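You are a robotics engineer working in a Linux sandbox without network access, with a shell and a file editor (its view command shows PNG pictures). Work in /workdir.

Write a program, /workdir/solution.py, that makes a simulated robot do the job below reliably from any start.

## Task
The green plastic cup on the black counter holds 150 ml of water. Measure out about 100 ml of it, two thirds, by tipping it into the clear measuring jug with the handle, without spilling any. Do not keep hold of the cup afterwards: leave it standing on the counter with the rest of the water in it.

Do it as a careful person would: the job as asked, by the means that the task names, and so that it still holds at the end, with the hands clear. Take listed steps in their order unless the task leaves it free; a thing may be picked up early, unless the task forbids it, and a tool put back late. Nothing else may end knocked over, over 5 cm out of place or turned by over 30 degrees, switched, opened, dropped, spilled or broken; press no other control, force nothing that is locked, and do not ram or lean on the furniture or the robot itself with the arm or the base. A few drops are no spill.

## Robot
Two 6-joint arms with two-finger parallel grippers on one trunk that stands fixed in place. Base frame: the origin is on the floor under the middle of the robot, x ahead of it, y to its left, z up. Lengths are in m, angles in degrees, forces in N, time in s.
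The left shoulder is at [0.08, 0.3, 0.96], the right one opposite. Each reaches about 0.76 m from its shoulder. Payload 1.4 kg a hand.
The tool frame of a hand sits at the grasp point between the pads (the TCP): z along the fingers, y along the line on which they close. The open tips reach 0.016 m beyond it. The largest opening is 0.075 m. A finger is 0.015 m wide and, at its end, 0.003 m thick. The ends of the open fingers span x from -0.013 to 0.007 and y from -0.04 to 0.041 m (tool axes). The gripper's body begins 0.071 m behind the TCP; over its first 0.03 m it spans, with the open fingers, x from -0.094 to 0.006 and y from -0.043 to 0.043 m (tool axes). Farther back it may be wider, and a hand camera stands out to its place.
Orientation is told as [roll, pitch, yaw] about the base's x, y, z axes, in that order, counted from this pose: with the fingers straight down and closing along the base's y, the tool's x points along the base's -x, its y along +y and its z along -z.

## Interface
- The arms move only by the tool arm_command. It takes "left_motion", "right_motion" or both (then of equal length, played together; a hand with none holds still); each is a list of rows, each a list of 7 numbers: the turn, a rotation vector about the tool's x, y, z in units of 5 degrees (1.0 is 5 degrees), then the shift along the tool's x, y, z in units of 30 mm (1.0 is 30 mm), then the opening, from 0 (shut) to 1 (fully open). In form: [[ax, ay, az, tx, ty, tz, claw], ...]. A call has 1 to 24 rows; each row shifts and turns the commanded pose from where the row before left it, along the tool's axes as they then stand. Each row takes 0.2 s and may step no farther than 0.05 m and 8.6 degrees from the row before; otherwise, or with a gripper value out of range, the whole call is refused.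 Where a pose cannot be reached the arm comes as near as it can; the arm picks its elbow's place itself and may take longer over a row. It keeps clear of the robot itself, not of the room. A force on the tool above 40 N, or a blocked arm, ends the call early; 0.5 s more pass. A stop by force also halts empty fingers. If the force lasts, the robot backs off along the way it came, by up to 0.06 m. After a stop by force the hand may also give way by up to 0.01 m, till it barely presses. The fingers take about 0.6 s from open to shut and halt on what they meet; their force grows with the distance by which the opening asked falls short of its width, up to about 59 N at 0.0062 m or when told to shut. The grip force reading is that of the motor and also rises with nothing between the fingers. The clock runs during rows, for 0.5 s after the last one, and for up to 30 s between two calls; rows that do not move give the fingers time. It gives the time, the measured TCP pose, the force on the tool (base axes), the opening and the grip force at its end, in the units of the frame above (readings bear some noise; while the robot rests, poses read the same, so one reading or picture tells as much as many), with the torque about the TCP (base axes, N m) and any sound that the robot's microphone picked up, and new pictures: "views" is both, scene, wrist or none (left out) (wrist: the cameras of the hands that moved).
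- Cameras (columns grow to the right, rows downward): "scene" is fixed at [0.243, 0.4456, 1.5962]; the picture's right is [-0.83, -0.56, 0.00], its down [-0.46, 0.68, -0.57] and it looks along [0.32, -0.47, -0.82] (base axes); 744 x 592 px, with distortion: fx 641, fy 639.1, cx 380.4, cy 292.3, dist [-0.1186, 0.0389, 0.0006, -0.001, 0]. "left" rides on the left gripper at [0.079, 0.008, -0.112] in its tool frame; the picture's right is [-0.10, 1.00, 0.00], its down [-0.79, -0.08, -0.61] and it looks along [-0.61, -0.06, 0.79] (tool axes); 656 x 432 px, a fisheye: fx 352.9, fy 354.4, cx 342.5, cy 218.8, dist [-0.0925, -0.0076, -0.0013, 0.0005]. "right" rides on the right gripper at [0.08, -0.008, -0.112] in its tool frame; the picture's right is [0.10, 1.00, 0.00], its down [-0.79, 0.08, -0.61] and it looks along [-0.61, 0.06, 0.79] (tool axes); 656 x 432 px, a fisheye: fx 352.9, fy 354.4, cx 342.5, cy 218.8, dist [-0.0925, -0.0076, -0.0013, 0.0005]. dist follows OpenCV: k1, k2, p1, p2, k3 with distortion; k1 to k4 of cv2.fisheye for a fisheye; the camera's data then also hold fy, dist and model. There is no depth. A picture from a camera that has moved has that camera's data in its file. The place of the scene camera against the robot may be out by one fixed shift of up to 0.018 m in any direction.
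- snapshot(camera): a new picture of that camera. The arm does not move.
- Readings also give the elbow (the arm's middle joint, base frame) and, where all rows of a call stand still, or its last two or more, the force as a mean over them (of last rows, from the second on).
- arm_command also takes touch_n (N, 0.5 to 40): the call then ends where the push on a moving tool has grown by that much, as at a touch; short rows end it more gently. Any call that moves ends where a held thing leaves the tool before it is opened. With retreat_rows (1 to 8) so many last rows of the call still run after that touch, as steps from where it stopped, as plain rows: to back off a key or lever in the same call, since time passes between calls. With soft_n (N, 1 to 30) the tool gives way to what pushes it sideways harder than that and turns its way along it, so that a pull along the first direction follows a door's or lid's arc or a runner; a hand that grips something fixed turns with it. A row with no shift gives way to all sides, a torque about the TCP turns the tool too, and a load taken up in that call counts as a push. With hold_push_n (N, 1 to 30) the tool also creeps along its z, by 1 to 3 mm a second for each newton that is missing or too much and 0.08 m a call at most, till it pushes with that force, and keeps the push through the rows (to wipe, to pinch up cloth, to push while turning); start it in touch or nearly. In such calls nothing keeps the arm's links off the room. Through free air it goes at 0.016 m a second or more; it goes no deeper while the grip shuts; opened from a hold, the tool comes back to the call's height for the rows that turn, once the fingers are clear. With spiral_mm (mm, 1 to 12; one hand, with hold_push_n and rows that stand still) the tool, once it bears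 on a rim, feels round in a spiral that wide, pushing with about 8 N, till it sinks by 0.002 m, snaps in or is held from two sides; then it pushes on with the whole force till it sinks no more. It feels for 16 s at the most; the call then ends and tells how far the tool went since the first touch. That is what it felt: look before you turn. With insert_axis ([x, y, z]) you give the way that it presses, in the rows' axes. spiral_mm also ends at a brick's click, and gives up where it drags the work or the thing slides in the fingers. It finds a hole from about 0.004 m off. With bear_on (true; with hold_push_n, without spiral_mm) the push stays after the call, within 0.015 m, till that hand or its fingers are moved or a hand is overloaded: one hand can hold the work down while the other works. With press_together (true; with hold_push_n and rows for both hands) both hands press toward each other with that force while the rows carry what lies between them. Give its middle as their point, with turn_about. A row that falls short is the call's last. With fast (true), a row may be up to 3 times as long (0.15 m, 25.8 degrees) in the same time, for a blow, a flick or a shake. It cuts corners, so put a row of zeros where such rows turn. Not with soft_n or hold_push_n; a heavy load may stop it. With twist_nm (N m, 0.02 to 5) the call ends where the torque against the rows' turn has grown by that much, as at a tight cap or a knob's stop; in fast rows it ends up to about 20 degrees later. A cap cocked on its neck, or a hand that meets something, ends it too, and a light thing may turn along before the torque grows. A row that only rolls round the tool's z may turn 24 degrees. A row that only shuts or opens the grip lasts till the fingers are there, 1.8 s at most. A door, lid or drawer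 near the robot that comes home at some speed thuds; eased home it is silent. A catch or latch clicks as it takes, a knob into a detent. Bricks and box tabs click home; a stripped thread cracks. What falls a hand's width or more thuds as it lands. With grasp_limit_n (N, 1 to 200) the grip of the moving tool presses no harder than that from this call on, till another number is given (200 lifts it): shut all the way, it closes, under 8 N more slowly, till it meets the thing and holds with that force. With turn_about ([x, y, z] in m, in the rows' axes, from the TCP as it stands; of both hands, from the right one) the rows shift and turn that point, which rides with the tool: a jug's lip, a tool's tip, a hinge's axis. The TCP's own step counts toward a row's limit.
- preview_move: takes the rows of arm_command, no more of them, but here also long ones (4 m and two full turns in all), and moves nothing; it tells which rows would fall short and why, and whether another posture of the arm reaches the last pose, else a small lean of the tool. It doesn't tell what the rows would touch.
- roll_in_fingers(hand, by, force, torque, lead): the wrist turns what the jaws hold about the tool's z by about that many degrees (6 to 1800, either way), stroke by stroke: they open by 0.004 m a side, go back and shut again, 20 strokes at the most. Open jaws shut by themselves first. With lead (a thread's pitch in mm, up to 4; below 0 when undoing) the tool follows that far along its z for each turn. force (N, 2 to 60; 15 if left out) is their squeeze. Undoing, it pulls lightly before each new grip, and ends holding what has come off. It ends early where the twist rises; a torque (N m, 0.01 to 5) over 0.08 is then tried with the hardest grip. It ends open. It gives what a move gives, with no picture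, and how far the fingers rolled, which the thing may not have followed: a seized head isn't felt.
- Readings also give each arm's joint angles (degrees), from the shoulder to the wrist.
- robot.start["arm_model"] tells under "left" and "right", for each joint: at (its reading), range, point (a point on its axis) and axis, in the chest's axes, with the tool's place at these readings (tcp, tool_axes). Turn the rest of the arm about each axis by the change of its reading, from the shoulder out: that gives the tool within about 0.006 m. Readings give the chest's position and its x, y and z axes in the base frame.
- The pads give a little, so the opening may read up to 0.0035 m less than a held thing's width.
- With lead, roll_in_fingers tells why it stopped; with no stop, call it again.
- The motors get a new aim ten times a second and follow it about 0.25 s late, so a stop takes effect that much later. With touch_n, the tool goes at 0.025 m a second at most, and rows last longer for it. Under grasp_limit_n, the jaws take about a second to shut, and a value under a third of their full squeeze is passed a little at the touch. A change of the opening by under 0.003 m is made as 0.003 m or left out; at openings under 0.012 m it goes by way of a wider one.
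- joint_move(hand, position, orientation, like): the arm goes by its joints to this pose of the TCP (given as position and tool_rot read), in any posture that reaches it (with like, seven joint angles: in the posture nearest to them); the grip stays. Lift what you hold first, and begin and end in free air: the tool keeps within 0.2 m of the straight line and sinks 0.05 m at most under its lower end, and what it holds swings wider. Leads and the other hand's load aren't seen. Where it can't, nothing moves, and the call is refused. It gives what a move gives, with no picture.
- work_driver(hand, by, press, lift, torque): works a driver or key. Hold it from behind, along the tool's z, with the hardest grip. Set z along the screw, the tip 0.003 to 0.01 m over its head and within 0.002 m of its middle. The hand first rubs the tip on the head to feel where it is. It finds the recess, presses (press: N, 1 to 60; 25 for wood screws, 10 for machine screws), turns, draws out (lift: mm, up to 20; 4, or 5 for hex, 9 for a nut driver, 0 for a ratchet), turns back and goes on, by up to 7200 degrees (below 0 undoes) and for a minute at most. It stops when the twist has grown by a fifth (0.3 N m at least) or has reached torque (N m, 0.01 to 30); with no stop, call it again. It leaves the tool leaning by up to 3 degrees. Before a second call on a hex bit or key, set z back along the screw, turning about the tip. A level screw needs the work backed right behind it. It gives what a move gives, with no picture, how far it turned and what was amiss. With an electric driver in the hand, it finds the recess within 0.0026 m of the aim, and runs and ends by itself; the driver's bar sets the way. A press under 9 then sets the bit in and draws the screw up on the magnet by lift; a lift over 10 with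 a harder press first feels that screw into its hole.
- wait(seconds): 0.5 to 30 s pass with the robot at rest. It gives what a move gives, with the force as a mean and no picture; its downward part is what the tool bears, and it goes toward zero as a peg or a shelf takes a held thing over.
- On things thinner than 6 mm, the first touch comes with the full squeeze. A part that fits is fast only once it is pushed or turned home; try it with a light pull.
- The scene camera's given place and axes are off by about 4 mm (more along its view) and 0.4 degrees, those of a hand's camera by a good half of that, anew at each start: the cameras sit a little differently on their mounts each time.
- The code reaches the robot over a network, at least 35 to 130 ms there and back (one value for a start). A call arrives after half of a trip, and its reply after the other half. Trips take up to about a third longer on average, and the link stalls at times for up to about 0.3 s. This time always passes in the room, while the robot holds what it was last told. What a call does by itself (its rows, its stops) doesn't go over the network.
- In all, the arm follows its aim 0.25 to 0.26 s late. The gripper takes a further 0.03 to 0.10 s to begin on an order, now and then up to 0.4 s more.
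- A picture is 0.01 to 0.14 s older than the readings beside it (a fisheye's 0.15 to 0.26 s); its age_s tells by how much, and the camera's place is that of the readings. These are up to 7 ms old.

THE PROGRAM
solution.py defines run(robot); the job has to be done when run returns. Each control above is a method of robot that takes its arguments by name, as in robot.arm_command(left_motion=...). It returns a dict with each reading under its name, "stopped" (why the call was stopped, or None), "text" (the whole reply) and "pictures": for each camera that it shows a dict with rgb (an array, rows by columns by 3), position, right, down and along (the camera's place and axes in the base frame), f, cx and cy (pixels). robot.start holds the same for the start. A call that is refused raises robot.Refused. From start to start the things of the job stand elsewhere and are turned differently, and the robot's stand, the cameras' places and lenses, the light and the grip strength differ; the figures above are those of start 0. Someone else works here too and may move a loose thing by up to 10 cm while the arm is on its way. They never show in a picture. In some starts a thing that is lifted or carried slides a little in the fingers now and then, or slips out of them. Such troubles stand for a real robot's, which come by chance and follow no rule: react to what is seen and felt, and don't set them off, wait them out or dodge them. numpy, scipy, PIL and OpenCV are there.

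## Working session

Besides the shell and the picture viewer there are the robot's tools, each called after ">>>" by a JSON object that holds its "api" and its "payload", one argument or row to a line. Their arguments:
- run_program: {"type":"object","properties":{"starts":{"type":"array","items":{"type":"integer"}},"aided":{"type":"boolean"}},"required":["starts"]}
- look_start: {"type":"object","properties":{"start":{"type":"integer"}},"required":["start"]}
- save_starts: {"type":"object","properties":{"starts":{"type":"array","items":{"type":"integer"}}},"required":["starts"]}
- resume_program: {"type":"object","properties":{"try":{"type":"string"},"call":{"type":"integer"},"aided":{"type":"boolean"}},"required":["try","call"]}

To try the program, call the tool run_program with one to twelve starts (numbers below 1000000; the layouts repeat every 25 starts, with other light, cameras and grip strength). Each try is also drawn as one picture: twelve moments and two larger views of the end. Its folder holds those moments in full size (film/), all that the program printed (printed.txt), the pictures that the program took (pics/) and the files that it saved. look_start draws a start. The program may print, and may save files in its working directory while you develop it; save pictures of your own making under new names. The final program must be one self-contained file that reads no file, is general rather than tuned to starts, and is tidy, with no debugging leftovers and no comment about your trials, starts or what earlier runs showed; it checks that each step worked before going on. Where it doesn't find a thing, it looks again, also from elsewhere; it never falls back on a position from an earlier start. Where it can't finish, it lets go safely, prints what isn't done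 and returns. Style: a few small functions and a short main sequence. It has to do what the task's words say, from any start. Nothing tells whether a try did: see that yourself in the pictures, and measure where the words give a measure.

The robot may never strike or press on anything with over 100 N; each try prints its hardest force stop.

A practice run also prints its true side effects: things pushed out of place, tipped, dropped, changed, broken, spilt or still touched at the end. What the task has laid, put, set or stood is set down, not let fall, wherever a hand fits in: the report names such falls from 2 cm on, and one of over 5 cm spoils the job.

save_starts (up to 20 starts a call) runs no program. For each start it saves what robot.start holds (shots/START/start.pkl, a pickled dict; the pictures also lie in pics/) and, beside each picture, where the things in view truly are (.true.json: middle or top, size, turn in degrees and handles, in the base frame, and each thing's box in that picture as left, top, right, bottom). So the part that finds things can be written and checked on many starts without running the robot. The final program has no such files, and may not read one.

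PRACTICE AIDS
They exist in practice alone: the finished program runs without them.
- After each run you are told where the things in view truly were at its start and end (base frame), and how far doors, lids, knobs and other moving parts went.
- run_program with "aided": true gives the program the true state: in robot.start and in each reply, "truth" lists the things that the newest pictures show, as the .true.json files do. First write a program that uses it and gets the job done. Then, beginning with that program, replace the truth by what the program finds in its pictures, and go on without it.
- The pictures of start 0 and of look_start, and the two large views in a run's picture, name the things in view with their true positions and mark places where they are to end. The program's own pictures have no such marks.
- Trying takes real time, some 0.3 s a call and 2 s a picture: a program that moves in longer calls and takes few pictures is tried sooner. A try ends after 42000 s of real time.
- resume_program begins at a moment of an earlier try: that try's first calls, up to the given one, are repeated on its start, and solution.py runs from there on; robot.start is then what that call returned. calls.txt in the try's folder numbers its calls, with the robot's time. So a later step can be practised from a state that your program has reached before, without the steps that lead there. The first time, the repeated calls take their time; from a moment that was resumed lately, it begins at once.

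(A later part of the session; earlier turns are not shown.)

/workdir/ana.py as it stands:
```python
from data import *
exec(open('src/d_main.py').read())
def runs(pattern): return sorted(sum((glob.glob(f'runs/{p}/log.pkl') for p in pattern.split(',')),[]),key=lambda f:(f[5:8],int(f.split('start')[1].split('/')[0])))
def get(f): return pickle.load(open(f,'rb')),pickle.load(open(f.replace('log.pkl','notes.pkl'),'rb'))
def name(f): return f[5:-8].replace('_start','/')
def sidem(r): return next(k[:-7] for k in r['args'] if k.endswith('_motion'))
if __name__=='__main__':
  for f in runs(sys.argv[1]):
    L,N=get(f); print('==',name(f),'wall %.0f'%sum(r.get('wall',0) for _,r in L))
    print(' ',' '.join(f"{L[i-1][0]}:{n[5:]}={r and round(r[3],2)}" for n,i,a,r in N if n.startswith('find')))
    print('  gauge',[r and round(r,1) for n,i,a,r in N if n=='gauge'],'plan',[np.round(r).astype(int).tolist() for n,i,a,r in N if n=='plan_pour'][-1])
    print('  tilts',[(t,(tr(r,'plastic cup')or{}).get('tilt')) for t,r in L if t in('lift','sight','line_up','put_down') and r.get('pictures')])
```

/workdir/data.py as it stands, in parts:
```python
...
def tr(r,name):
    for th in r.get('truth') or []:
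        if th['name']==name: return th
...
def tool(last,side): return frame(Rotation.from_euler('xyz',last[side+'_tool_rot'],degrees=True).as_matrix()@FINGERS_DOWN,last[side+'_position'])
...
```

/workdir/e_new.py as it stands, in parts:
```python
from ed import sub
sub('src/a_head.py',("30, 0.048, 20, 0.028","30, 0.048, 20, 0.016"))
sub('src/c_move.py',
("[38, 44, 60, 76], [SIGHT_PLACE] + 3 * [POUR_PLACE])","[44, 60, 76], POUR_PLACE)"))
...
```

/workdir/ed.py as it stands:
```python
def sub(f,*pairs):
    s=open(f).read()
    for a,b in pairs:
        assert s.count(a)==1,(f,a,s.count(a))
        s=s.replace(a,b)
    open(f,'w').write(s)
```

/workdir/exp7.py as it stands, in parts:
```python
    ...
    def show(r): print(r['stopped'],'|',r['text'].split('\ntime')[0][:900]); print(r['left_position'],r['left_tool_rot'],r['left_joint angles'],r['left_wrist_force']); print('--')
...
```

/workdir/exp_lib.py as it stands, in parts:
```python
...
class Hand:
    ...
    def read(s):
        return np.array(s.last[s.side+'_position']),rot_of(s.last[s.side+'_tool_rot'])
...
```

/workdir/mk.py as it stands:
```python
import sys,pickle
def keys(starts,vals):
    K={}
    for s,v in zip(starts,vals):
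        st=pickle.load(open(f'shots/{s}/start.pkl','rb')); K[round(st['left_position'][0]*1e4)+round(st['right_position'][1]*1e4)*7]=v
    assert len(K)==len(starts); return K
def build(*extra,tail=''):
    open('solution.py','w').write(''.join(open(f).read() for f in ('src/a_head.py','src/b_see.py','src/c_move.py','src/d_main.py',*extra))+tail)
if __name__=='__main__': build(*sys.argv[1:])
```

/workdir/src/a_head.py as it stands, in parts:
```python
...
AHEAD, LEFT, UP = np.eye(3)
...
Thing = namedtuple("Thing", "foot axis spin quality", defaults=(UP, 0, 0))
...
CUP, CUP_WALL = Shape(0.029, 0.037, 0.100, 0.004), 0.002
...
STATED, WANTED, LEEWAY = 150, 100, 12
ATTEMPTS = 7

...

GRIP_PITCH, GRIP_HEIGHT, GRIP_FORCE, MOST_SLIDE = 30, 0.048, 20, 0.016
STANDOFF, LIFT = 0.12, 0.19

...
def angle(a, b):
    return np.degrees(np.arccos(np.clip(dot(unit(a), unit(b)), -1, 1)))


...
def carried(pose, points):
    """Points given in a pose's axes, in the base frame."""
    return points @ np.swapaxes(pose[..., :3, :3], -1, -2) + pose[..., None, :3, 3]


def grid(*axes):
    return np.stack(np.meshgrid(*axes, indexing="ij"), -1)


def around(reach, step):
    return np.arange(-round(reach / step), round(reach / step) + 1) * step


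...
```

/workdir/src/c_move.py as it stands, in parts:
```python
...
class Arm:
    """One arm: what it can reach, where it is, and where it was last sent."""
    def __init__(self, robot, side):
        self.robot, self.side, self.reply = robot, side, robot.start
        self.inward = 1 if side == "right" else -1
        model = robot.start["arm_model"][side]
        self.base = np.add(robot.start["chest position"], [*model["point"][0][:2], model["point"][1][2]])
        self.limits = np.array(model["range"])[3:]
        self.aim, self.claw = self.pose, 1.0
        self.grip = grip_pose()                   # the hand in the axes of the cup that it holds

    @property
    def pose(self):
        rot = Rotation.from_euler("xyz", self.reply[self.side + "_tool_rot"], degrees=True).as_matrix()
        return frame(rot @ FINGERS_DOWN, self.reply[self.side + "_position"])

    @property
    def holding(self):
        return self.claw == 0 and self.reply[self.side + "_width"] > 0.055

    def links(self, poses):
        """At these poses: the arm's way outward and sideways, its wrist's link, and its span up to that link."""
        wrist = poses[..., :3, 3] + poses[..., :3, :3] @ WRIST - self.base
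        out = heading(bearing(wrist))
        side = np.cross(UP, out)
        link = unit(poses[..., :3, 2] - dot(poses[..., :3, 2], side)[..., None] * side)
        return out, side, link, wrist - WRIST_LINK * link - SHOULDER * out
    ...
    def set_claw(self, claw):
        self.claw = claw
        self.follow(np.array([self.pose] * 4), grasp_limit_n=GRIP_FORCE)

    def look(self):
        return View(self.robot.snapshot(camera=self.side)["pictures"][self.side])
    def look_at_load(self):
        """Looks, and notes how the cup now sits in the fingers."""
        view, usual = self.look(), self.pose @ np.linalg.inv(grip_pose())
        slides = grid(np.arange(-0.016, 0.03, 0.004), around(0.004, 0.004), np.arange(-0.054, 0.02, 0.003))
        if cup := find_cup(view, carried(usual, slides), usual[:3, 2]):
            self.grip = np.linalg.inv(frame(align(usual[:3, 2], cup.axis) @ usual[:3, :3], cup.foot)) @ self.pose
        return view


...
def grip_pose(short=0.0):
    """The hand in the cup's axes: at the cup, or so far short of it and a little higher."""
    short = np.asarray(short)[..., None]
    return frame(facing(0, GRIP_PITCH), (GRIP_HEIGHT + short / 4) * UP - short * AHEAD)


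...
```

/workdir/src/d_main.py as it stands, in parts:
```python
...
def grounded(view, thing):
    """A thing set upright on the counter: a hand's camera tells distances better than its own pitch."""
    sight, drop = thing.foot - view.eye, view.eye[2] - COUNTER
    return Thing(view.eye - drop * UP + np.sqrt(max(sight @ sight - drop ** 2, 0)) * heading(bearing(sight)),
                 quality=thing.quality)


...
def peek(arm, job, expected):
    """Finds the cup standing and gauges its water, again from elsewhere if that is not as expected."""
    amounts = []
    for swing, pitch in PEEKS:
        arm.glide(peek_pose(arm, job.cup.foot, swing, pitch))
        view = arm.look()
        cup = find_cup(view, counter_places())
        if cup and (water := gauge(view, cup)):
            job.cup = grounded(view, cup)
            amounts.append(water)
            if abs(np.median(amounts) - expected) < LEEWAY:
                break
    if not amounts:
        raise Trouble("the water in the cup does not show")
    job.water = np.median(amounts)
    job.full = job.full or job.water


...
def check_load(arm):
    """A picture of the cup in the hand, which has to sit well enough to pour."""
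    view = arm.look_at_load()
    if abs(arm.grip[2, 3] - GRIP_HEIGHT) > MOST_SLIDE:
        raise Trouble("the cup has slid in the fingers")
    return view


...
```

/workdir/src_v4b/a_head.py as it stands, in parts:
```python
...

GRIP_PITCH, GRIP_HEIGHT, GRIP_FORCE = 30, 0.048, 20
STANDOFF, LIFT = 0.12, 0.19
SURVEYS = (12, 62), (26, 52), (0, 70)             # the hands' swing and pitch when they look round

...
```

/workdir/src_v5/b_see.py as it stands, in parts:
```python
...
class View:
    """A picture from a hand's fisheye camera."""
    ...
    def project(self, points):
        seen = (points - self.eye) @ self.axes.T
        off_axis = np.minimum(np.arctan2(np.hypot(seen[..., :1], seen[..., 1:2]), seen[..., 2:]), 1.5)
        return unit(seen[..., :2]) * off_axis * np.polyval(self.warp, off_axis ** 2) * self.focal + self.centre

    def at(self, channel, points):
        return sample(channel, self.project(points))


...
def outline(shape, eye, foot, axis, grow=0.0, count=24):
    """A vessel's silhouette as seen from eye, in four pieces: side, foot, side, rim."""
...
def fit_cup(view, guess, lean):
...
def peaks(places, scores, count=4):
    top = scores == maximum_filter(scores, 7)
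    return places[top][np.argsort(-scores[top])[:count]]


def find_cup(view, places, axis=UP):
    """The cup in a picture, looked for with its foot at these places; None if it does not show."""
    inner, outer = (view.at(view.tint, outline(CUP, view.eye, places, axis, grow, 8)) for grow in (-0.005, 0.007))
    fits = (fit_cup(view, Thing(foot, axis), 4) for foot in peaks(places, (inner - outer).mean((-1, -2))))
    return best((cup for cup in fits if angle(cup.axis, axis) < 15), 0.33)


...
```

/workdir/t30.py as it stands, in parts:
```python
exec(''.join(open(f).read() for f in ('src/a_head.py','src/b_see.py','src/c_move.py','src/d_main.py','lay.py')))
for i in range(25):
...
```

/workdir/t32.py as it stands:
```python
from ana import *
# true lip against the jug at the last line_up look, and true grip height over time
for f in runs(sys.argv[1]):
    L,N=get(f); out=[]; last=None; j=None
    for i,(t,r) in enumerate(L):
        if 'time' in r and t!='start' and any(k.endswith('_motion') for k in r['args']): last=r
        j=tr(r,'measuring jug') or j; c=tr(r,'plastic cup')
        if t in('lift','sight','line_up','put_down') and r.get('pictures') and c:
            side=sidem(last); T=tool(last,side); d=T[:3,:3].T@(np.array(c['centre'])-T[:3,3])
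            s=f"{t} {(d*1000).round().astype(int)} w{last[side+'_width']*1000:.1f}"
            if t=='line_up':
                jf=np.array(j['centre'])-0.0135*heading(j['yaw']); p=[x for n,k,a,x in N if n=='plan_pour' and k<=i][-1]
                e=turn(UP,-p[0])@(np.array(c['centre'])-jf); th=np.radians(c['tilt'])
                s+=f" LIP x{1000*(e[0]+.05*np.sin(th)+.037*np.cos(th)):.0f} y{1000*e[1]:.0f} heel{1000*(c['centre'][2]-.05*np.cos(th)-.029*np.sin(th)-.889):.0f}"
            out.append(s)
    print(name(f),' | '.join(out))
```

```bash
cd /workdir && python ana.py '018*' && python t32.py '018*'
```

```text
== 018/15 wall 1218
  locate:cup=0.99 locate:cup=0.98 locate:jug=0.54 locate:jug=0.67 peek:cup=0.97 take:cup=0.9 take:cup=0.83 take:cup=0.82 lift:cup=0.33 sight:cup=0.53 sight:jug_below=0.92 line_up:cup=0.57 put_down:cup=0.41 peek:cup=0.91
  gauge [np.float64(150.8), np.float64(45.3)] plan [113, 60, 46]
  tilts [('lift', 4), ('sight', 40), ('line_up', 45), ('put_down', 0)]
== 018/201 wall 1328
  locate:cup=0.95 locate:cup=0.85 locate:jug=0.75 locate:jug=0.73 peek:cup=0.98 take:cup=0.77 take:cup=0.84 take:cup=0.75 lift:cup=0.59 put_down:cup=0.5 locate:cup=0.96 locate:cup=0.9 locate:jug=0.76 locate:jug=0.72 peek:cup=0.81 take:cup=0.9 take:cup=0.89 take:cup=0.88 lift:cup=None sight:cup=0.68 put_down:cup=0.8 locate:cup=0.95 locate:cup=0.91 locate:jug=0.72 locate:jug=0.69 peek:cup=0.81 take:cup=0.93 take:cup=0.8 take:cup=0.84 lift:cup=0.59 sight:cup=0.35 sight:jug_below=0.82 line_up:cup=0.42 put_down:cup=0.38 peek:cup=0.83
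  gauge [np.float64(150.8), np.float64(151.6), np.float64(151.6), np.float64(49.9)] plan [-94, 60, 47]
  tilts [('lift', 4), ('put_down', 2), ('lift', 11), ('sight', 31), ('put_down', 1), ('lift', 6), ('sight', 37), ('line_up', 45), ('put_down', 1)]
== 018/204 wall 673
  locate:cup=0.88 locate:cup=0.89 locate:jug=0.71 locate:jug=0.53 peek:cup=0.94 take:cup=0.82 take:cup=0.74 take:cup=0.77 lift:cup=0.55 put_down:cup=0.58 locate:cup=0.98 locate:cup=0.84 locate:jug=0.68 locate:jug=0.57 peek:cup=0.78 take:cup=0.82 take:cup=0.82 take:cup=0.81 lift:cup=0.39 sight:cup=0.49 sight:jug_below=0.88 line_up:cup=0.62 put_down:cup=0.45 peek:cup=0.83
  gauge [np.float64(151.6), np.float64(151.6), np.float64(48.5)] plan [-99, 60, 47]
  tilts [('lift', 4), ('put_down', 3), ('lift', 4), ('sight', 37), ('line_up', 44), ('put_down', 1)]
== 018/206 wall 1206
  locate:cup=0.79 locate:cup=0.82 locate:jug=0.58 locate:jug=0.67 peek:cup=0.88 take:cup=0.85 take:cup=0.72 take:cup=0.73 lift:cup=0.53 sight:cup=0.57 sight:jug_below=0.75 line_up:cup=0.69 put_down:cup=0.58 peek:cup=0.89
  gauge [np.float64(150.0), np.float64(49.2)] plan [109, 60, 46]
  tilts [('lift', 3), ('sight', 37), ('line_up', 45), ('put_down', 1)]
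== 018/207 wall 1231
  locate:cup=0.8 locate:cup=0.82 locate:jug=0.57 locate:jug=0.6 peek:cup=0.83 take:cup=0.86 take:cup=0.72 take:cup=0.78 lift:cup=0.55 sight:cup=0.48 sight:jug_below=0.8 line_up:cup=0.52 put_down:cup=0.48 peek:cup=0.74
  gauge [np.float64(149.2), np.float64(44.0)] plan [114, 60, 43]
  tilts [('lift', 2), ('sight', 40), ('line_up', 45), ('put_down', 0)]
== 018/208 wall 882
  locate:cup=0.98 locate:cup=0.98 locate:jug=0.62 locate:jug=0.69 peek:cup=0.88 take:cup=0.84 locate:cup=0.95 locate:cup=0.98 locate:jug=0.67 locate:jug=0.68 peek:cup=0.82 take:cup=0.83 take:cup=0.77 take:cup=0.77 lift:cup=None sight:cup=0.59 put_down:cup=None locate:cup=0.93 locate:cup=0.93 locate:jug=0.67 locate:jug=0.7 peek:cup=0.9 take:cup=0.85 take:cup=0.74 take:cup=0.77 lift:cup=None sight:cup=0.7 put_down:cup=None locate:cup=0.94 locate:cup=0.92 locate:jug=0.64 locate:jug=0.71 peek:cup=0.92 take:cup=0.84 take:cup=0.76 take:cup=0.69 lift:cup=0.47 sight:cup=0.36 sight:jug_below=0.85 line_up:cup=0.52 put_down:cup=None peek:cup=0.92
  gauge [np.float64(151.6), np.float64(150.8), np.float64(150.8), np.float64(150.8), np.float64(47.2)] plan [-95, 60, 47]
  tilts [('lift', 11), ('sight', 27), ('put_down', 0), ('lift', 9), ('sight', 28), ('put_down', 5), ('lift', 3), ('sight', 34), ('line_up', 45), ('put_down', 3)]
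018/15 lift [ 9 -5  7] w68.6 | sight [9 4 6] w68.6 | line_up [10  3  7] w68.6 LIP x3 y7 heel13 | put_down [10 -5  7] w68.3
018/201 lift [-10   4  -5] w68.2 | put_down [-12   5  -4] w67.3 | lift [28  6 26] w70.4 | sight [26 -1 18] w70.0 | put_down [30  5 19] w70.0 | lift [8 6 6] w68.2 | sight [ 1 -1  1] w67.5 | line_up [ 2 -1  2] w67.5 LIP x7 y-3 heel26 | put_down [5 5 4] w67.5
018/204 lift [ 5 -1  6] w69.5 | put_down [ 5 -3  6] w69.5 | lift [17  9 15] w68.2 | sight [ 9 -4 12] w68.2 | line_up [10 -5 12] w68.2 LIP x5 y-6 heel20 | put_down [18  7 13] w68.0
018/206 lift [ 8 -3  7] w70.0 | sight [10  4  7] w70.0 | line_up [10  5 10] w70.0 LIP x1 y10 heel4 | put_down [ 8 -2  7] w69.0
018/207 lift [ 1 -1  4] w68.3 | sight [2 2 7] w68.3 | line_up [2 2 7] w68.3 LIP x2 y8 heel22 | put_down [ 0 -2  4] w68.0
018/208 lift [47  8 38] w71.7 | sight [37 -6 36] w71.0 | put_down [46  8 34] w71.4 | lift [33  9 31] w70.4 | sight [25 -6 25] w69.8 | put_down [29 10 27] w69.8 | lift [15  9 10] w67.8 | sight [ 1 -4  7] w66.9 | line_up [ 1 -5  7] w66.9 LIP x1 y-4 heel19 | put_down [ 9 11  4] w66.9
```

```bash
cd /workdir && cat t46.py; python - <<'EOF'
from ana import *
L,N=get('runs/018_start208/log.pkl')
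for i,(t,r) in enumerate(L[:30]):
    c=tr(r,'plastic cup')
    print(i,t,round(r.get('time',-1),1),list(r.get('pictures',{})),c and np.round(c['centre'],3),[(n,np.round(x[0],3) if x is not None and n.startswith('find') else x) for n,k,a,x in N if k==i+1 and n.startswith('find')])
EOF
```

```text
from ana import *
L,N=get(f'runs/{sys.argv[1]}/log.pkl'); a,b=int(sys.argv[2]),int(sys.argv[3]); arms={s:Arm(type('R',(),dict(start=L[0][1])),s) for s in('left','right')}
for i,(t,r) in list(enumerate(L))[a:b]:
    if t=='start': continue
    if any(k.endswith('_motion') for k in r['args']):
        s=sidem(r); T=tool(r,s); sh=[l for l in r['text'].split('\n') if 'out of reach' in l]
        print(i,t,s[0],len(r['args'][s+'_motion']),np.round(r[s+'_position'],3),r[s+'_tool_rot'],'w%.1f'%(1000*r[s+'_width']),'J',np.round(r[s+'_joint angles']).astype(int),'slack %.0f'%arms[s].slack(T[None])[0],r['stopped'] or '',*[x[:330] for x in sh])
    else:
        c=tr(r,'plastic cup'); print(i,t,'snap',c and (np.round(c['centre'],3),c.get('tilt')),[(n,x if not isinstance(x,tuple) else (np.round(x[0],3),np.round(np.degrees(x[1][:2]),1),round(x[3],2))) for n,k,_,x in N if k==i+1 and n!='plan_pour' and n!='sight'])
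0 start 0.0 ['scene', 'right', 'left'] [ 0.577 -0.142  0.794] []
1 locate 2.2 [] [ 0.577 -0.142  0.794] []
2 locate -1 ['right'] [ 0.577 -0.142  0.794] [('find_cup', array([ 0.593, -0.154,  0.757]))]
3 locate 4.9 [] [ 0.577 -0.142  0.794] []
4 locate -1 ['left'] [ 0.577 -0.142  0.794] [('find_cup', array([ 0.587, -0.144,  0.759]))]
5 locate 6.5 [] [ 0.577 -0.142  0.794] []
6 locate -1 ['right'] [ 0.577 -0.142  0.794] [('find_jug', array([0.597, 0.143, 0.744]))]
7 locate 9.2 [] [ 0.577 -0.142  0.794] []
8 locate -1 ['left'] [ 0.577 -0.142  0.794] [('find_jug', array([0.579, 0.156, 0.772]))]
9 run 12.8 [] [ 0.577 -0.142  0.794] []
10 peek 17.6 [] [ 0.577 -0.142  0.794] []
11 peek -1 ['left'] [ 0.577 -0.142  0.794] [('find_cup', array([ 0.583, -0.166,  0.769]))]
12 take 23.4 [] [ 0.577 -0.142  0.794] []
13 take -1 ['left'] [ 0.577 -0.142  0.794] [('find_cup', array([ 0.583, -0.155,  0.769]))]
14 let_go 25.1 [] [ 0.577 -0.142  0.794] []
15 let_go 28.9 [] [ 0.577 -0.142  0.794] []
16 run 30.1 [] [ 0.577 -0.142  0.794] []
17 run 33.1 [] [ 0.577 -0.142  0.794] []
18 locate 35.1 [] [ 0.577 -0.142  0.794] []
19 locate -1 ['right'] [ 0.577 -0.142  0.794] [('find_cup', array([ 0.593, -0.154,  0.756]))]
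20 locate 37.4 [] [ 0.577 -0.142  0.794] []
21 locate -1 ['left'] [ 0.577 -0.142  0.794] [('find_cup', array([ 0.587, -0.143,  0.759]))]
22 locate 39.1 [] [ 0.577 -0.142  0.794] []
23 locate -1 ['right'] [ 0.577 -0.142  0.794] [('find_jug', array([0.596, 0.144, 0.744]))]
24 locate 41.7 [] [ 0.577 -0.142  0.794] []
25 locate -1 ['left'] [ 0.577 -0.142  0.794] [('find_jug', array([0.592, 0.151, 0.759]))]
26 run 45.3 [] [ 0.577 -0.142  0.794] []
27 peek 49.9 [] [ 0.577 -0.142  0.794] []
28 peek -1 ['left'] [ 0.577 -0.142  0.794] [('find_cup', array([ 0.584, -0.164,  0.768]))]
29 take 55.6 [] [ 0.577 -0.142  0.794] []
```

```bash
cd /workdir && cat > t54.py <<'EOF'
from ana import *
# distance between the grounded peek estimate and the first look of take; width change against true slide
print('take first look: offset from the grounded peek')
D=[]
for f in runs('01[2-8]*'):
    L,N=get(f); prev=None
    for n,i,a,r in N:
        if n!='find_cup': continue
        t,rep=L[i-1]
        if t=='peek' and r is not None:
            side=next(iter(rep['pictures'])); prev=(grounded(View(rep['pictures'][side]),Thing(*r)).foot,np.array(r[0]))
        elif t=='take' and prev is not None:
            if r is not None: D.append((np.linalg.norm(r[0]-prev[0]),name(f),((r[0]-prev[0])*1000).round(),((r[0]-prev[1])*1000).round()))
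            else: print(name(f),'none')
            prev=None
for d in sorted(D,key=lambda d:-d[0])[:12]: print('%.3f'%d[0],*d[1:])
print(len(D),np.median([d[0] for d in D]))
EOF
python t54.py
cat > t55.py <<'EOF'
from ana import *
for f in runs(sys.argv[1]):
    L,N=get(f); out=[]; w0=None
    for i,(t,r) in enumerate(L):
        if t=='start': continue
        if any(k.endswith('_motion') for k in r['args']):
            s=sidem(r); last=r; claw=r['args'][s+'_motion'][-1][-1]; w=1000*r[s+'_width']
            if claw==0 and w0 is None: w0=w; out.append(f'\n   w0={w:.1f}'); T0=tool(r,s); c0=np.array(lastc['centre']); d0=T0[:3,:3].T@(c0-T0[:3,3])
            elif claw==0: 
                if not out[-1].endswith(f'{w-w0:+.1f}'): out.append(f'{t[0]}{w-w0:+.1f}')
            else: w0=None
        else:
            c=tr(r,'plastic cup')
            if c: lastc=c
            if c and w0 and t in('lift','sight','line_up','put_down'):
                T=tool(last,s); d=T[:3,:3].T@(np.array(c['centre'])-T[:3,3])-d0
                out.append(f'[{t[0]} slide {1000*d@[.866,0,.5]:.0f}]')
    print(name(f),*out)
EOF
python t55.py '01[4568]*' | cut -c1-230
```

```text
take first look: offset from the grounded peek
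016/10 none
0.050 018/208 [ 14. -41.  25.] [ 0. 11. -0.]
0.049 018/208 [ 11. -41.  25.] [-1. 10.  0.]
0.048 018/208 [ 13. -39.  25.] [-1. 10.  0.]
0.047 018/208 [ 11. -39.  24.] [-2. 10.  1.]
0.039 018/204 [  9. -31.  22.] [-3.  8.  1.]
0.032 018/201 [ -6. -25. -18.] [ 8. -5. -7.]
0.031 015/21 [ 13. -23.  17.] [4. 8. 1.]
0.030 015/21 [ 12. -23.  17.] [4. 7. 1.]
0.030 015/13 [  8. -21.  19.] [ 0. 10.  3.]
0.029 015/13 [  9. -21.  19.] [ 0. 10.  3.]
0.029 014/121 [  6. -24.  15.] [-1.  2.  1.]
0.027 015/16 [  3. -22.  17.] [-1.  0.  5.]
39 0.02089249687238378
014/110 
   w0=70.2 l+3.0 [l slide 41] p+3.0 [p slide 42] p+3.0 
   w0=69.9 l+0.0 [l slide -0] l+0.0 s-0.8 [s slide -5] l-0.8 [l slide -5] p-0.8 [p slide -0] p-0.8
014/114 
   w0=69.6 l+2.4 [l slide 37] p+1.9 [p slide 37] p+1.9 
   w0=68.2 l-0.3 [l slide 1] l-0.3 [s slide -6] l-0.3 [l slide -6] p-0.5 p-0.8 [p slide -0] p-0.8
014/116 
   w0=69.5 l-1.0 [l slide 1] l-1.0 [s slide -5] l-1.0 [l slide -6] p-1.2 p-1.9 [p slide -2] p-1.9
014/119 
   w0=68.1 l-0.4 [l slide 0] l-0.4 s-1.5 [s slide -10] l-1.5 [l slide -11] p-1.5 [p slide -6] p-1.5
014/121 
   w0=70.2 l+0.0 [l slide 1] l+0.0 [s slide -6] l+0.0 [l slide -6] p+0.0 [p slide 0] p+0.0 
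   w0=68.3 l+0.0 [l slide 2] l+0.0 [s slide -5] l+0.0 [l slide -4] p-0.5 p-1.1 [p slide -4] p-1.1
014/122 
   w0=68.3 l+1.7 [l slide 21] l+1.7
015/13 
   w0=68.3 l+0.0 [l slide 1] l+0.0 [s slide -6] l+0.0 [l slide -8] p-0.3 [p slide -1] p-0.3 
   w0=68.0 l+0.0 [l slide 0] l+0.0 [s slide -7] l+0.0 [l slide -7] p-0.1 [p slide 0] p-0.1
015/16 
   w0=69.6 l-0.2 [l slide 1] l-0.2 s-1.0 [s slide -6] l-1.0 [l slide -6] p-1.2 p-1.7 p-2.2 p-2.4 [p slide -3] p-2.4 
   w0=67.9 l+0.0 [l slide -0] l+0.0 s-0.5 [s slide -8] l-0.5 [l slide -6] p-0.5 p-1.2 [p slide -4] p-1.2 t-1.4
015/21 
   w0=68.9 l+0.0 [l slide 1] l+0.0 [s slide -6] l+0.0 [l slide -5] p-0.1 [p slide 1] p-0.1 
   w0=68.2 l+0.0 [l slide 1] l+0.0 [s slide -6] l+0.0 [l slide -5] p-0.1 [p slide 1] p-0.1
015/22 
   w0=68.4 l+3.0 [l slide 32] p+2.3 [p slide 29] p+2.3 
   w0=68.4 l+0.0 [l slide 1] l+0.0 s-0.3 [s slide -4] l-0.3 [l slide -4] p-0.3 p-1.1 [p slide -7] p-1.1 
   w0=68.1 l+1.5 [l slide 16] l+1.5 s+0.7 [s slide 7] l+0.7 [l slide 8] p+0.7 [p slide 9] p+0.7
015/122 
   w0=68.6 l+0.0 [l slide 0] l+0.0 s-0.8 [s slide -7] l-0.8 [l slide -6] p-1.1 [p slide -4] p-1.1
016/10 
   w0=69.2 l+0.0 [l slide 1] l+0.0 [s slide -4] l+0.0 [l slide -4] p-0.2 [p slide 1] p-0.2 
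   w0=68.4 l+0.0 [l slide -0] l+0.0 [s slide -4] l+0.0 [l slide -4] p-0.1 [p slide 1] p-0.1
016/14 
   w0=69.2 l-1.2 [l slide 2] l-1.2 s-2.8 [s slide -7] s-2.8 [s slide -7] l-2.8 [l slide -8] p-2.8 [p slide -2] p-2.8
016/17 
   w0=67.7 l+0.0 [l slide 1] l+0.0 [s slide -3] 
   w0=67.7 [s slide 7] l+0.0 [l slide 8] p+0.0 [p slide 10] p+0.0
016/19 
   w0=67.7 l+1.4 [l slide 20] l+1.4 [s slide 15] s+1.4 [s slide 14] l+1.4 [l slide 13] p+1.4 [p slide 18] p+1.4
016/20 
   w0=68.4 l+0.0 [l slide 1] l+0.0 [s slide -5] s+0.0 [s slide -4] l+0.0 [l slide -4] p-0.4 [p slide -1] p-0.4
016/23 
   w0=69.0 l+0.0 [l slide 1] l+0.0 [s slide 1] 
   w0=69.0 [s slide 75] l+0.0 [l slide 76] p-0.3 [p slide 73] p-0.3 
   w0=69.0 l+0.0 [l slide 1] l+0.0 [s slide 1] l+0.0 [l slide 3] p+0.0 [p slide 1] p+0.0
018/15 
   w0=68.6 l+0.0 [l slide 1] l+0.0 [s slide 1] l+0.0 [l slide 1] p-0.3 [p slide 1] p-0.3
018/201 
   w0=68.2 l+0.0 [l slide 1] l-0.9 [p slide -0] p-0.9 
   w0=68.3 l+2.1 [l slide 29] l+2.1 s+1.7 [s slide 23] p+1.7 [p slide 27] p+1.7 
   w0=68.2 l+0.0 [l slide 0] l+0.0 s-0.7 [s slide -9] l-0.7 [l slide -7] p-0.7 [p slide -3] p-0.7
018/204 
   w0=69.7 l-0.2 [l slide 1] l-0.2 [p slide 1] p-0.2 t-0.4 
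   w0=68.2 l+0.0 [l slide 1] l+0.0 [s slide -7] l+0.0 [l slide -6] p-0.2 [p slide 1] p-0.2
018/206 
   w0=70.0 l+0.0 [l slide 1] l+0.0 [s slide 3] l+0.0 [l slide 4] p-0.4 p-1.0 [p slide 1] p-1.0
018/207 
   w0=68.3 l+0.0 [l slide 1] l+0.0 [s slide 4] l+0.0 [l slide 4] p-0.3 [p slide 0] p-0.3
018/208 
   w0=69.4 l+2.3 [l slide 39] l+2.3 s+1.6 [s slide 30] p+1.6 p+2.0 [p slide 36] p+2.0 
   w0=68.2 l+2.2 [l slide 24] l+2.2 s+1.6 [s slide 14] p+1.6 [p slide 18] p+1.6 
   w0=68.2 l-0.4 [l slide -2] l-0.4 s-1.3 [s slide -16] l-1.3 [l slide -16] p-1.3 [p slide -10] p-1.3
```

```bash
cd /workdir && cat >> t54.py <<'EOF'
print('raw')
for d in sorted(D,key=lambda d:-np.linalg.norm(d[3]))[:8]: print('%.0f'%np.linalg.norm(d[3]),*d[1:])
EOF
python t54.py | tail -9; cat pv.py | head -60
cat > t56.py <<'EOF'
from ana import *
import cv2
ims=[]
for f in runs(sys.argv[1]):
    L,N=get(f); last=None
    for i,(t,r) in enumerate(L):
        if t=='start': continue
        if any(k.endswith('_motion') for k in r['args']): last=r; continue
        res=[x for n,k,a,x in N if k==i+1 and n=='find_cup']
        if t in('lift','sight','line_up','put_down') and res and (res[0] is None or res[0][3]<.37):
            s=sidem(last); T=tool(last,s); p=r['pictures'][s]; v=View(p); usual=T@np.linalg.inv(grip_pose()); axis=usual[:3,2]
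            places=carried(usual,grid(np.arange(-0.016,0.03,0.004),around(0.004,0.004),np.arange(-0.054,0.02,0.003)))
            inner,outer=(v.at(v.tint,outline(CUP,v.eye,places,axis,g,8)) for g in (-.005,.007))
            fits=[fit_cup(v,Thing(ft,axis),4) for ft in peaks(places,(inner-outer).mean((-1,-2)))]
            print(name(f),i,t,[(((c.foot-usual[:3,3])@usual[:3,:3]*1000).round().astype(int).tolist(),round(angle(c.axis,axis)),round(c.quality,2)) for c in fits])
            im=(255*(p['rgb']/255.)**.6).astype(np.uint8).copy(); c=max(fits,key=lambda c:c.quality)
            for q in v.project(outline(CUP,v.eye,c.foot,c.axis)).reshape(-1,2): cv2.circle(im,tuple(int(x) for x in q),1,(255,0,0),-1)
            cv2.putText(im,f'{name(f)} {i} {t}',(5,20),0,.6,(255,255,0),2); ims.append(im)
ims=ims[:12]
while len(ims)%3: ims.append(ims[0]*0)
cv2.imwrite('v/a.png',np.vstack([np.hstack(ims[k:k+3]) for k in range(0,len(ims),3)])[...,::-1])
EOF
python t56.py '018*'
```

```text
raw
12 018/201 [ 8. -1.  9.] [ 4. 11.  3.]
12 018/201 [ 8. -1. 10.] [ 3. 11.  3.]
12 018/201 [ -6. -25. -18.] [ 8. -5. -7.]
11 018/15 [13. 12. 18.] [-7. -8.  4.]
11 018/208 [ 14. -41.  25.] [ 0. 11. -0.]
10 015/13 [  9. -21.  19.] [ 0. 10.  3.]
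10 015/13 [  8. -21.  19.] [ 0. 10.  3.]
10 018/208 [ 11. -39.  24.] [-2. 10.  1.]
import json
from data import *
def P(run,n):
    f=glob.glob(f'runs/{run}/pics/{int(n):03d}_[lr]*.png')[0]; p=json.load(open(f[:-4]+'.json')); p['rgb']=cv2.imread(f)[...,::-1].copy(); return p
def lab(im,t): cv2.putText(im,t,(5,425),0,.7,(255,255,0),2); return im
if __name__=='__main__':
    ims=[]
    for a in sys.argv[2:]:
        run,ns=a.split(':'); r,s=run.split('/')
        for n in ns.split(','): ims.append(lab(gam(P(f'{r}_start{s}',n)),f'{run}:{n}'))
    save('v/a.png',mont(ims,int(sys.argv[1])))
def cam_in_tool(side):
    st=pickle.load(open('shots/0/start.pkl','rb')); p=st['pictures'][side]
    return np.linalg.inv(tool(st,side))@frame(np.array([p[k] for k in('right','down','along')]).T,p['position'])
def tool_of(p,side): return frame(Rotation.from_matrix(np.array([p[k] for k in('right','down','along')]).T).as_matrix(),p['position'])@np.linalg.inv(cam_in_tool(side))
class R0: start=pickle.load(open('shots/0/start.pkl','rb'))
018/15 21 lift [([1, -1, 0], 1, np.float64(0.33))]
018/201 59 lift [([26, -5, -27], 16, np.float64(0.66))]
018/201 100 sight [([5, 0, 3], 0, np.float64(0.35))]
018/208 38 lift [([32, 1, -39], 18, np.float64(0.75))]
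018/208 44 put_down [([27, 3, -37], 16, np.float64(0.75))]
018/208 73 lift [([27, 1, -24], 15, np.float64(0.76))]
018/208 79 put_down [([28, 1, -17], 18, np.float64(0.66))]
018/208 116 sight [([2, 3, 7], 0, np.float64(0.36))]
018/208 123 put_down [([5, 2, 8], 2, np.float64(0.27))]
```

View /workdir/v/a.png

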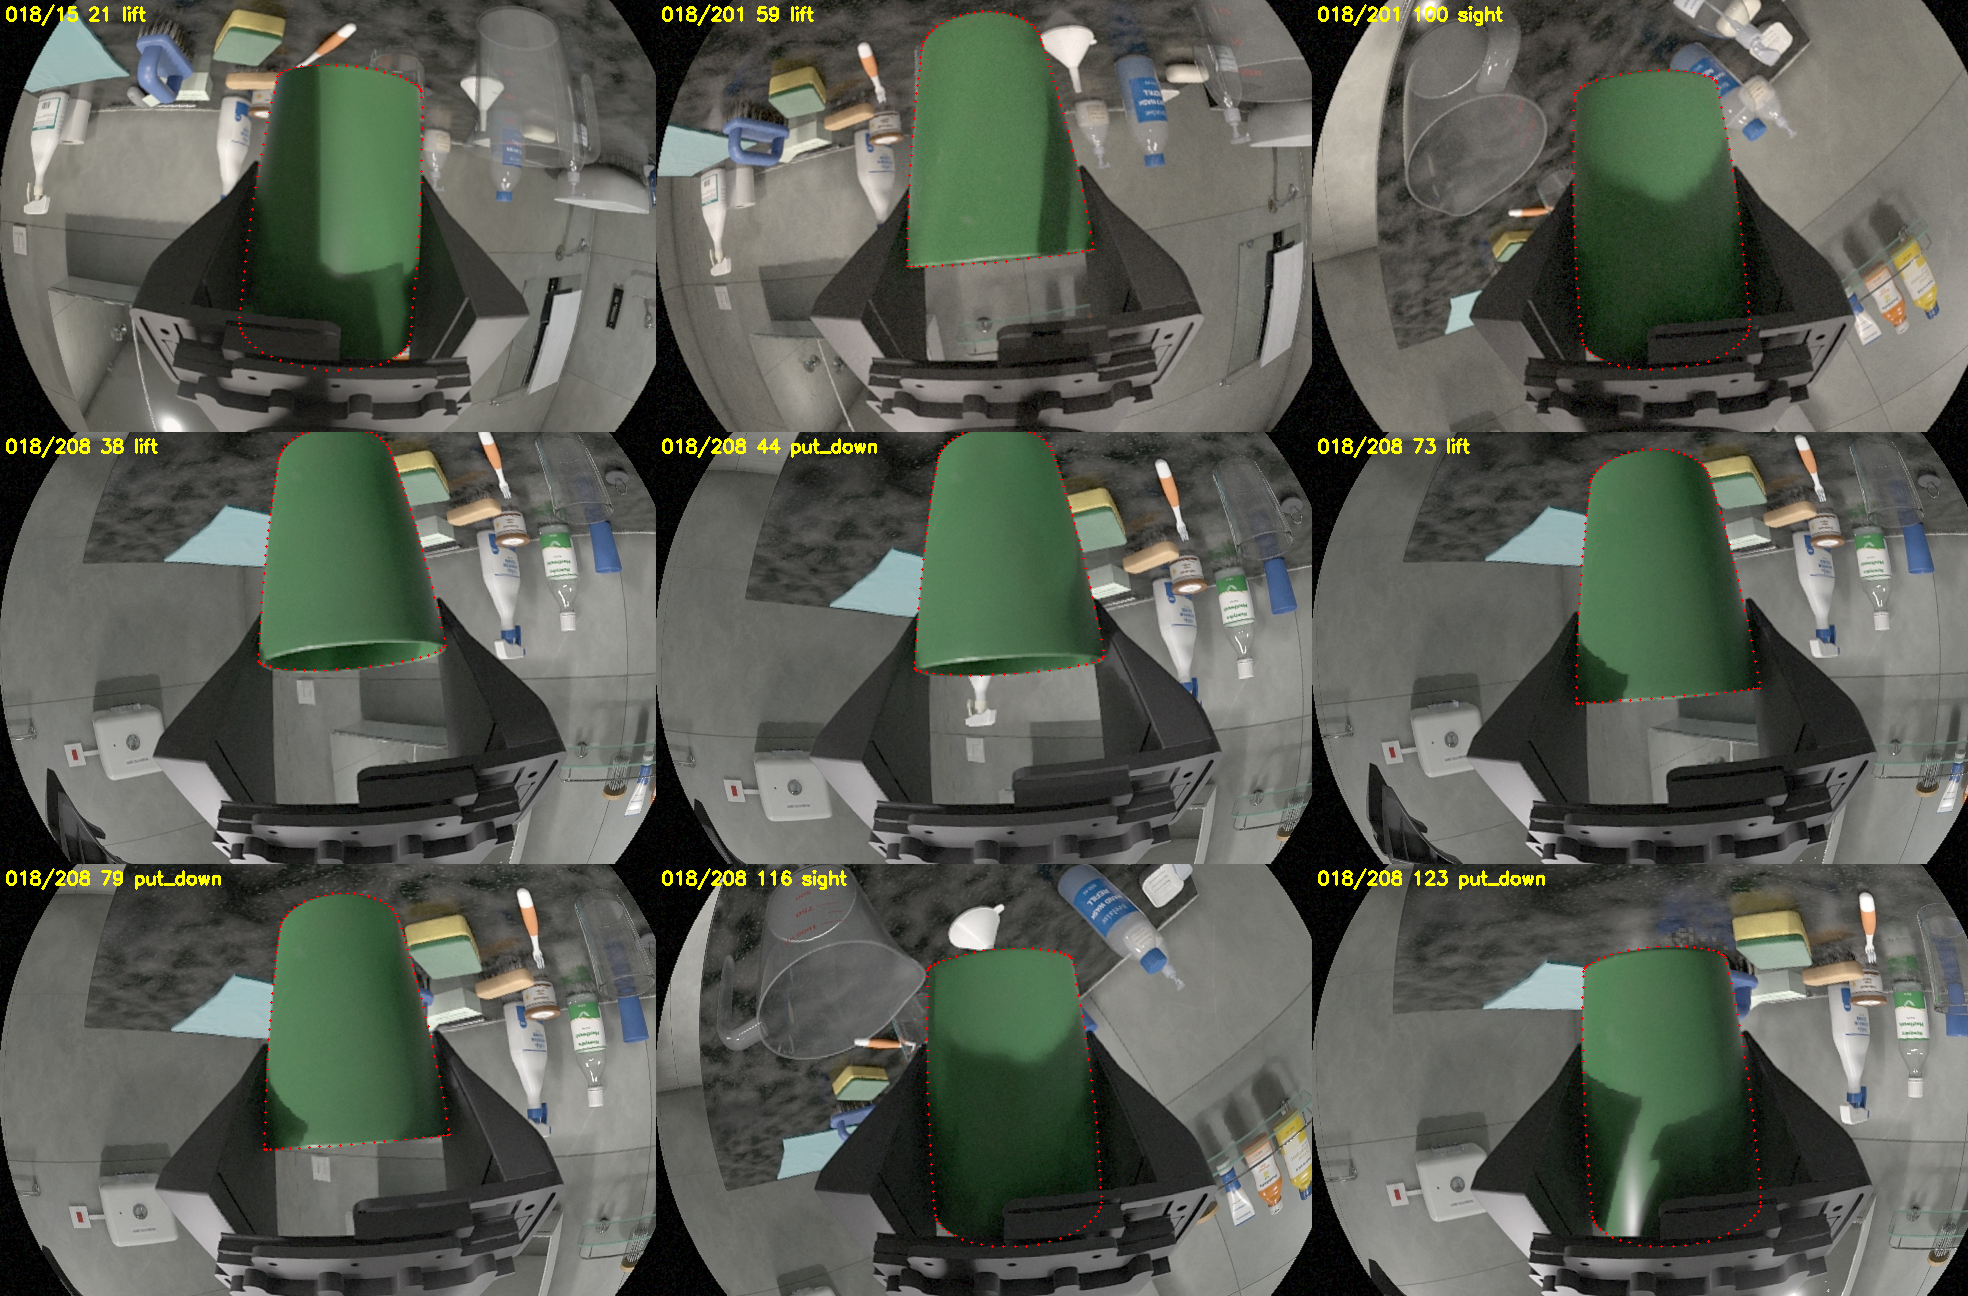

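```bash
cd /workdir && cat > e_new2.py <<'EOF'
from ed import sub
sub('src/a_head.py',("ATTEMPTS = 7","ATTEMPTS = 10"),
("GRIP_PITCH, GRIP_HEIGHT, GRIP_FORCE, MOST_SLIDE = 30, 0.048, 20, 0.016\n",
 "GRIP_PITCH, GRIP_HEIGHT, GRIP_FORCE = 30, 0.048, 20\nMOST_SLIDE, MOST_SPREAD = 0.016, 0.0012           # the tapered cup spreads the fingers as it slides down\n"))
sub('src/b_see.py',
('''def find_cup(view, places, axis=UP):
    """The cup in a picture, looked for with its foot at these places; None if it does not show."""
''','''def find_cup(view, places, axis=UP, held=False):
    """The cup in a picture, looked for with its foot at these places; None if it does not show.
    In the hand it may lean farther, and is partly hidden."""
    lean, quality = (28, 0.25) if held else (15, 0.33)
'''),
("angle(cup.axis, axis) < 15), 0.33)","angle(cup.axis, axis) < lean), quality)"))
sub('src/c_move.py',
('''        self.grip = grip_pose()                   # the hand in the axes of the cup that it holds
''','''        self.grip = grip_pose()                   # the hand in the axes of the cup that it holds
        self.first_width = self.width             # as the fingers last came to rest
'''),
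('''    @property
    def holding(self):
        return self.claw == 0 and self.reply[self.side + "_width"] > 0.055
''','''    @property
    def width(self):
        return self.reply[self.side + "_width"]

    @property
    def holding(self):
        return self.claw == 0 and self.width > 0.055
'''),
('''grasp_limit_n=GRIP_FORCE)
''','''grasp_limit_n=GRIP_FORCE)
        self.first_width = self.width
'''),
("np.arange(-0.016, 0.03, 0.004)","np.arange(-0.016, 0.042, 0.004)"),
("carried(usual, slides), usual[:3, 2]):","carried(usual, slides), usual[:3, 2], held=True):"))
sub('src/d_main.py',
("            job.cup = grounded(view, cup)\n","            job.cup = Thing(cup.foot)\n"),
("    if abs(arm.grip[2, 3] - GRIP_HEIGHT) > MOST_SLIDE:","    if abs(arm.grip[2, 3] - GRIP_HEIGHT) > MOST_SLIDE or arm.width - arm.first_width > MOST_SPREAD:"))
EOF
python e_new2.py && cat > t57.py <<'EOF'
from ana import *
# every in-hand picture of the logged runs through the new finder
rows=[]
for f in runs('01[4568]*'):
    L,N=get(f); last={}
    for i,(t,r) in enumerate(L):
        if t=='start': continue
        if any(k.endswith('_motion') for k in r['args']): last=r; continue
        if t in('lift','sight','line_up','put_down') and r.get('pictures'):
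            s=next(iter(r['pictures']))
            if last[s+'_width']>.074: continue
            class Rb: start=L[0][1]; snapshot=staticmethod(lambda camera:r)
            a=Arm(Rb,s); a.reply=last; g0=a.grip; a.look_at_load()
            c=tr(r,'plastic cup'); C=a.pose@np.linalg.inv(a.grip)
            rows.append((name(f),i,t,a.grip is g0,round(1000*(a.grip[2,3]-GRIP_HEIGHT)),round(angle(C[:3,2],UP)),c and c.get('tilt')))
print(len(rows),'missed',[r for r in rows if r[3]])
print('slides',sorted(r[4] for r in rows))
print([r for r in rows if abs(r[4])>10])
EOF
python t57.py
```

```text
141 missed []
slides [-7, -7, -7, -7, -7, -6, -5, -4, -4, -4, -4, -4, -3, -3, -3, -2, -1, -1, -1, -1, -1, -1, 0, 0, 0, 0, 0, 0, 0, 0, 0, 0, 0, 0, 0, 0, 1, 1, 1, 1, 1, 1, 1, 1, 1, 1, 1, 1, 1, 1, 1, 1, 1, 1, 2, 2, 2, 2, 2, 2, 2, 2, 2, 2, 2, 2, 2, 2, 2, 2, 2, 2, 2, 2, 2, 2, 2, 2, 3, 3, 3, 3, 3, 3, 3, 3, 3, 3, 3, 3, 3, 3, 3, 3, 3, 3, 3, 4, 4, 4, 4, 4, 4, 4, 4, 4, 4, 4, 4, 4, 4, 5, 5, 5, 5, 5, 11, 13, 13, 17, 19, 19, 20, 20, 20, 22, 23, 25, 28, 29, 29, 31, 31, 34, 39, 40, 40, 41, 45, 45, 45]
[('014/110', 21, 'lift', False, 45, 7, 6), ('014/110', 24, 'put_down', False, 45, 2, 3), ('014/114', 21, 'lift', False, 39, 6, 3), ('014/114', 24, 'put_down', False, 40, 5, 1), ('014/122', 25, 'lift', False, 25, 11, 9), ('015/22', 25, 'lift', False, 34, 5, 3), ('015/22', 28, 'put_down', False, 31, 4, 3), ('015/22', 119, 'lift', False, 17, 2, 2), ('015/22', 122, 'sight', False, 13, 34, 33), ('015/22', 124, 'line_up', False, 13, 44, 44), ('015/22', 129, 'put_down', False, 11, 2, 1), ('016/19', 21, 'lift', False, 20, 4, 3), ('016/19', 24, 'sight', False, 20, 35, 36), ('016/19', 26, 'sight', False, 20, 36, 37), ('016/19', 28, 'line_up', False, 19, 43, 44), ('016/19', 33, 'put_down', False, 19, 3, 3), ('018/201',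 59, 'lift', False, 31, 13, 11), ('018/201', 62, 'sight', False, 29, 30, 31), ('018/201', 65, 'put_down', False, 29, 5, 1), ('018/208', 38, 'lift', False, 45, 16, 11), ('018/208', 41, 'sight', False, 40, 30, 27), ('018/208', 44, 'put_down', False, 41, 5, 0), ('018/208', 73, 'lift', False, 28, 14, 9), ('018/208', 76, 'sight', False, 23, 31, 28), ('018/208', 79, 'put_down', False, 22, 10, 5)]
```

```bash
cd /workdir && python mk.py dev_wrap.py && python -c "import ast;ast.parse(open('solution.py').read());print('ok')"
```

```text
ok
```

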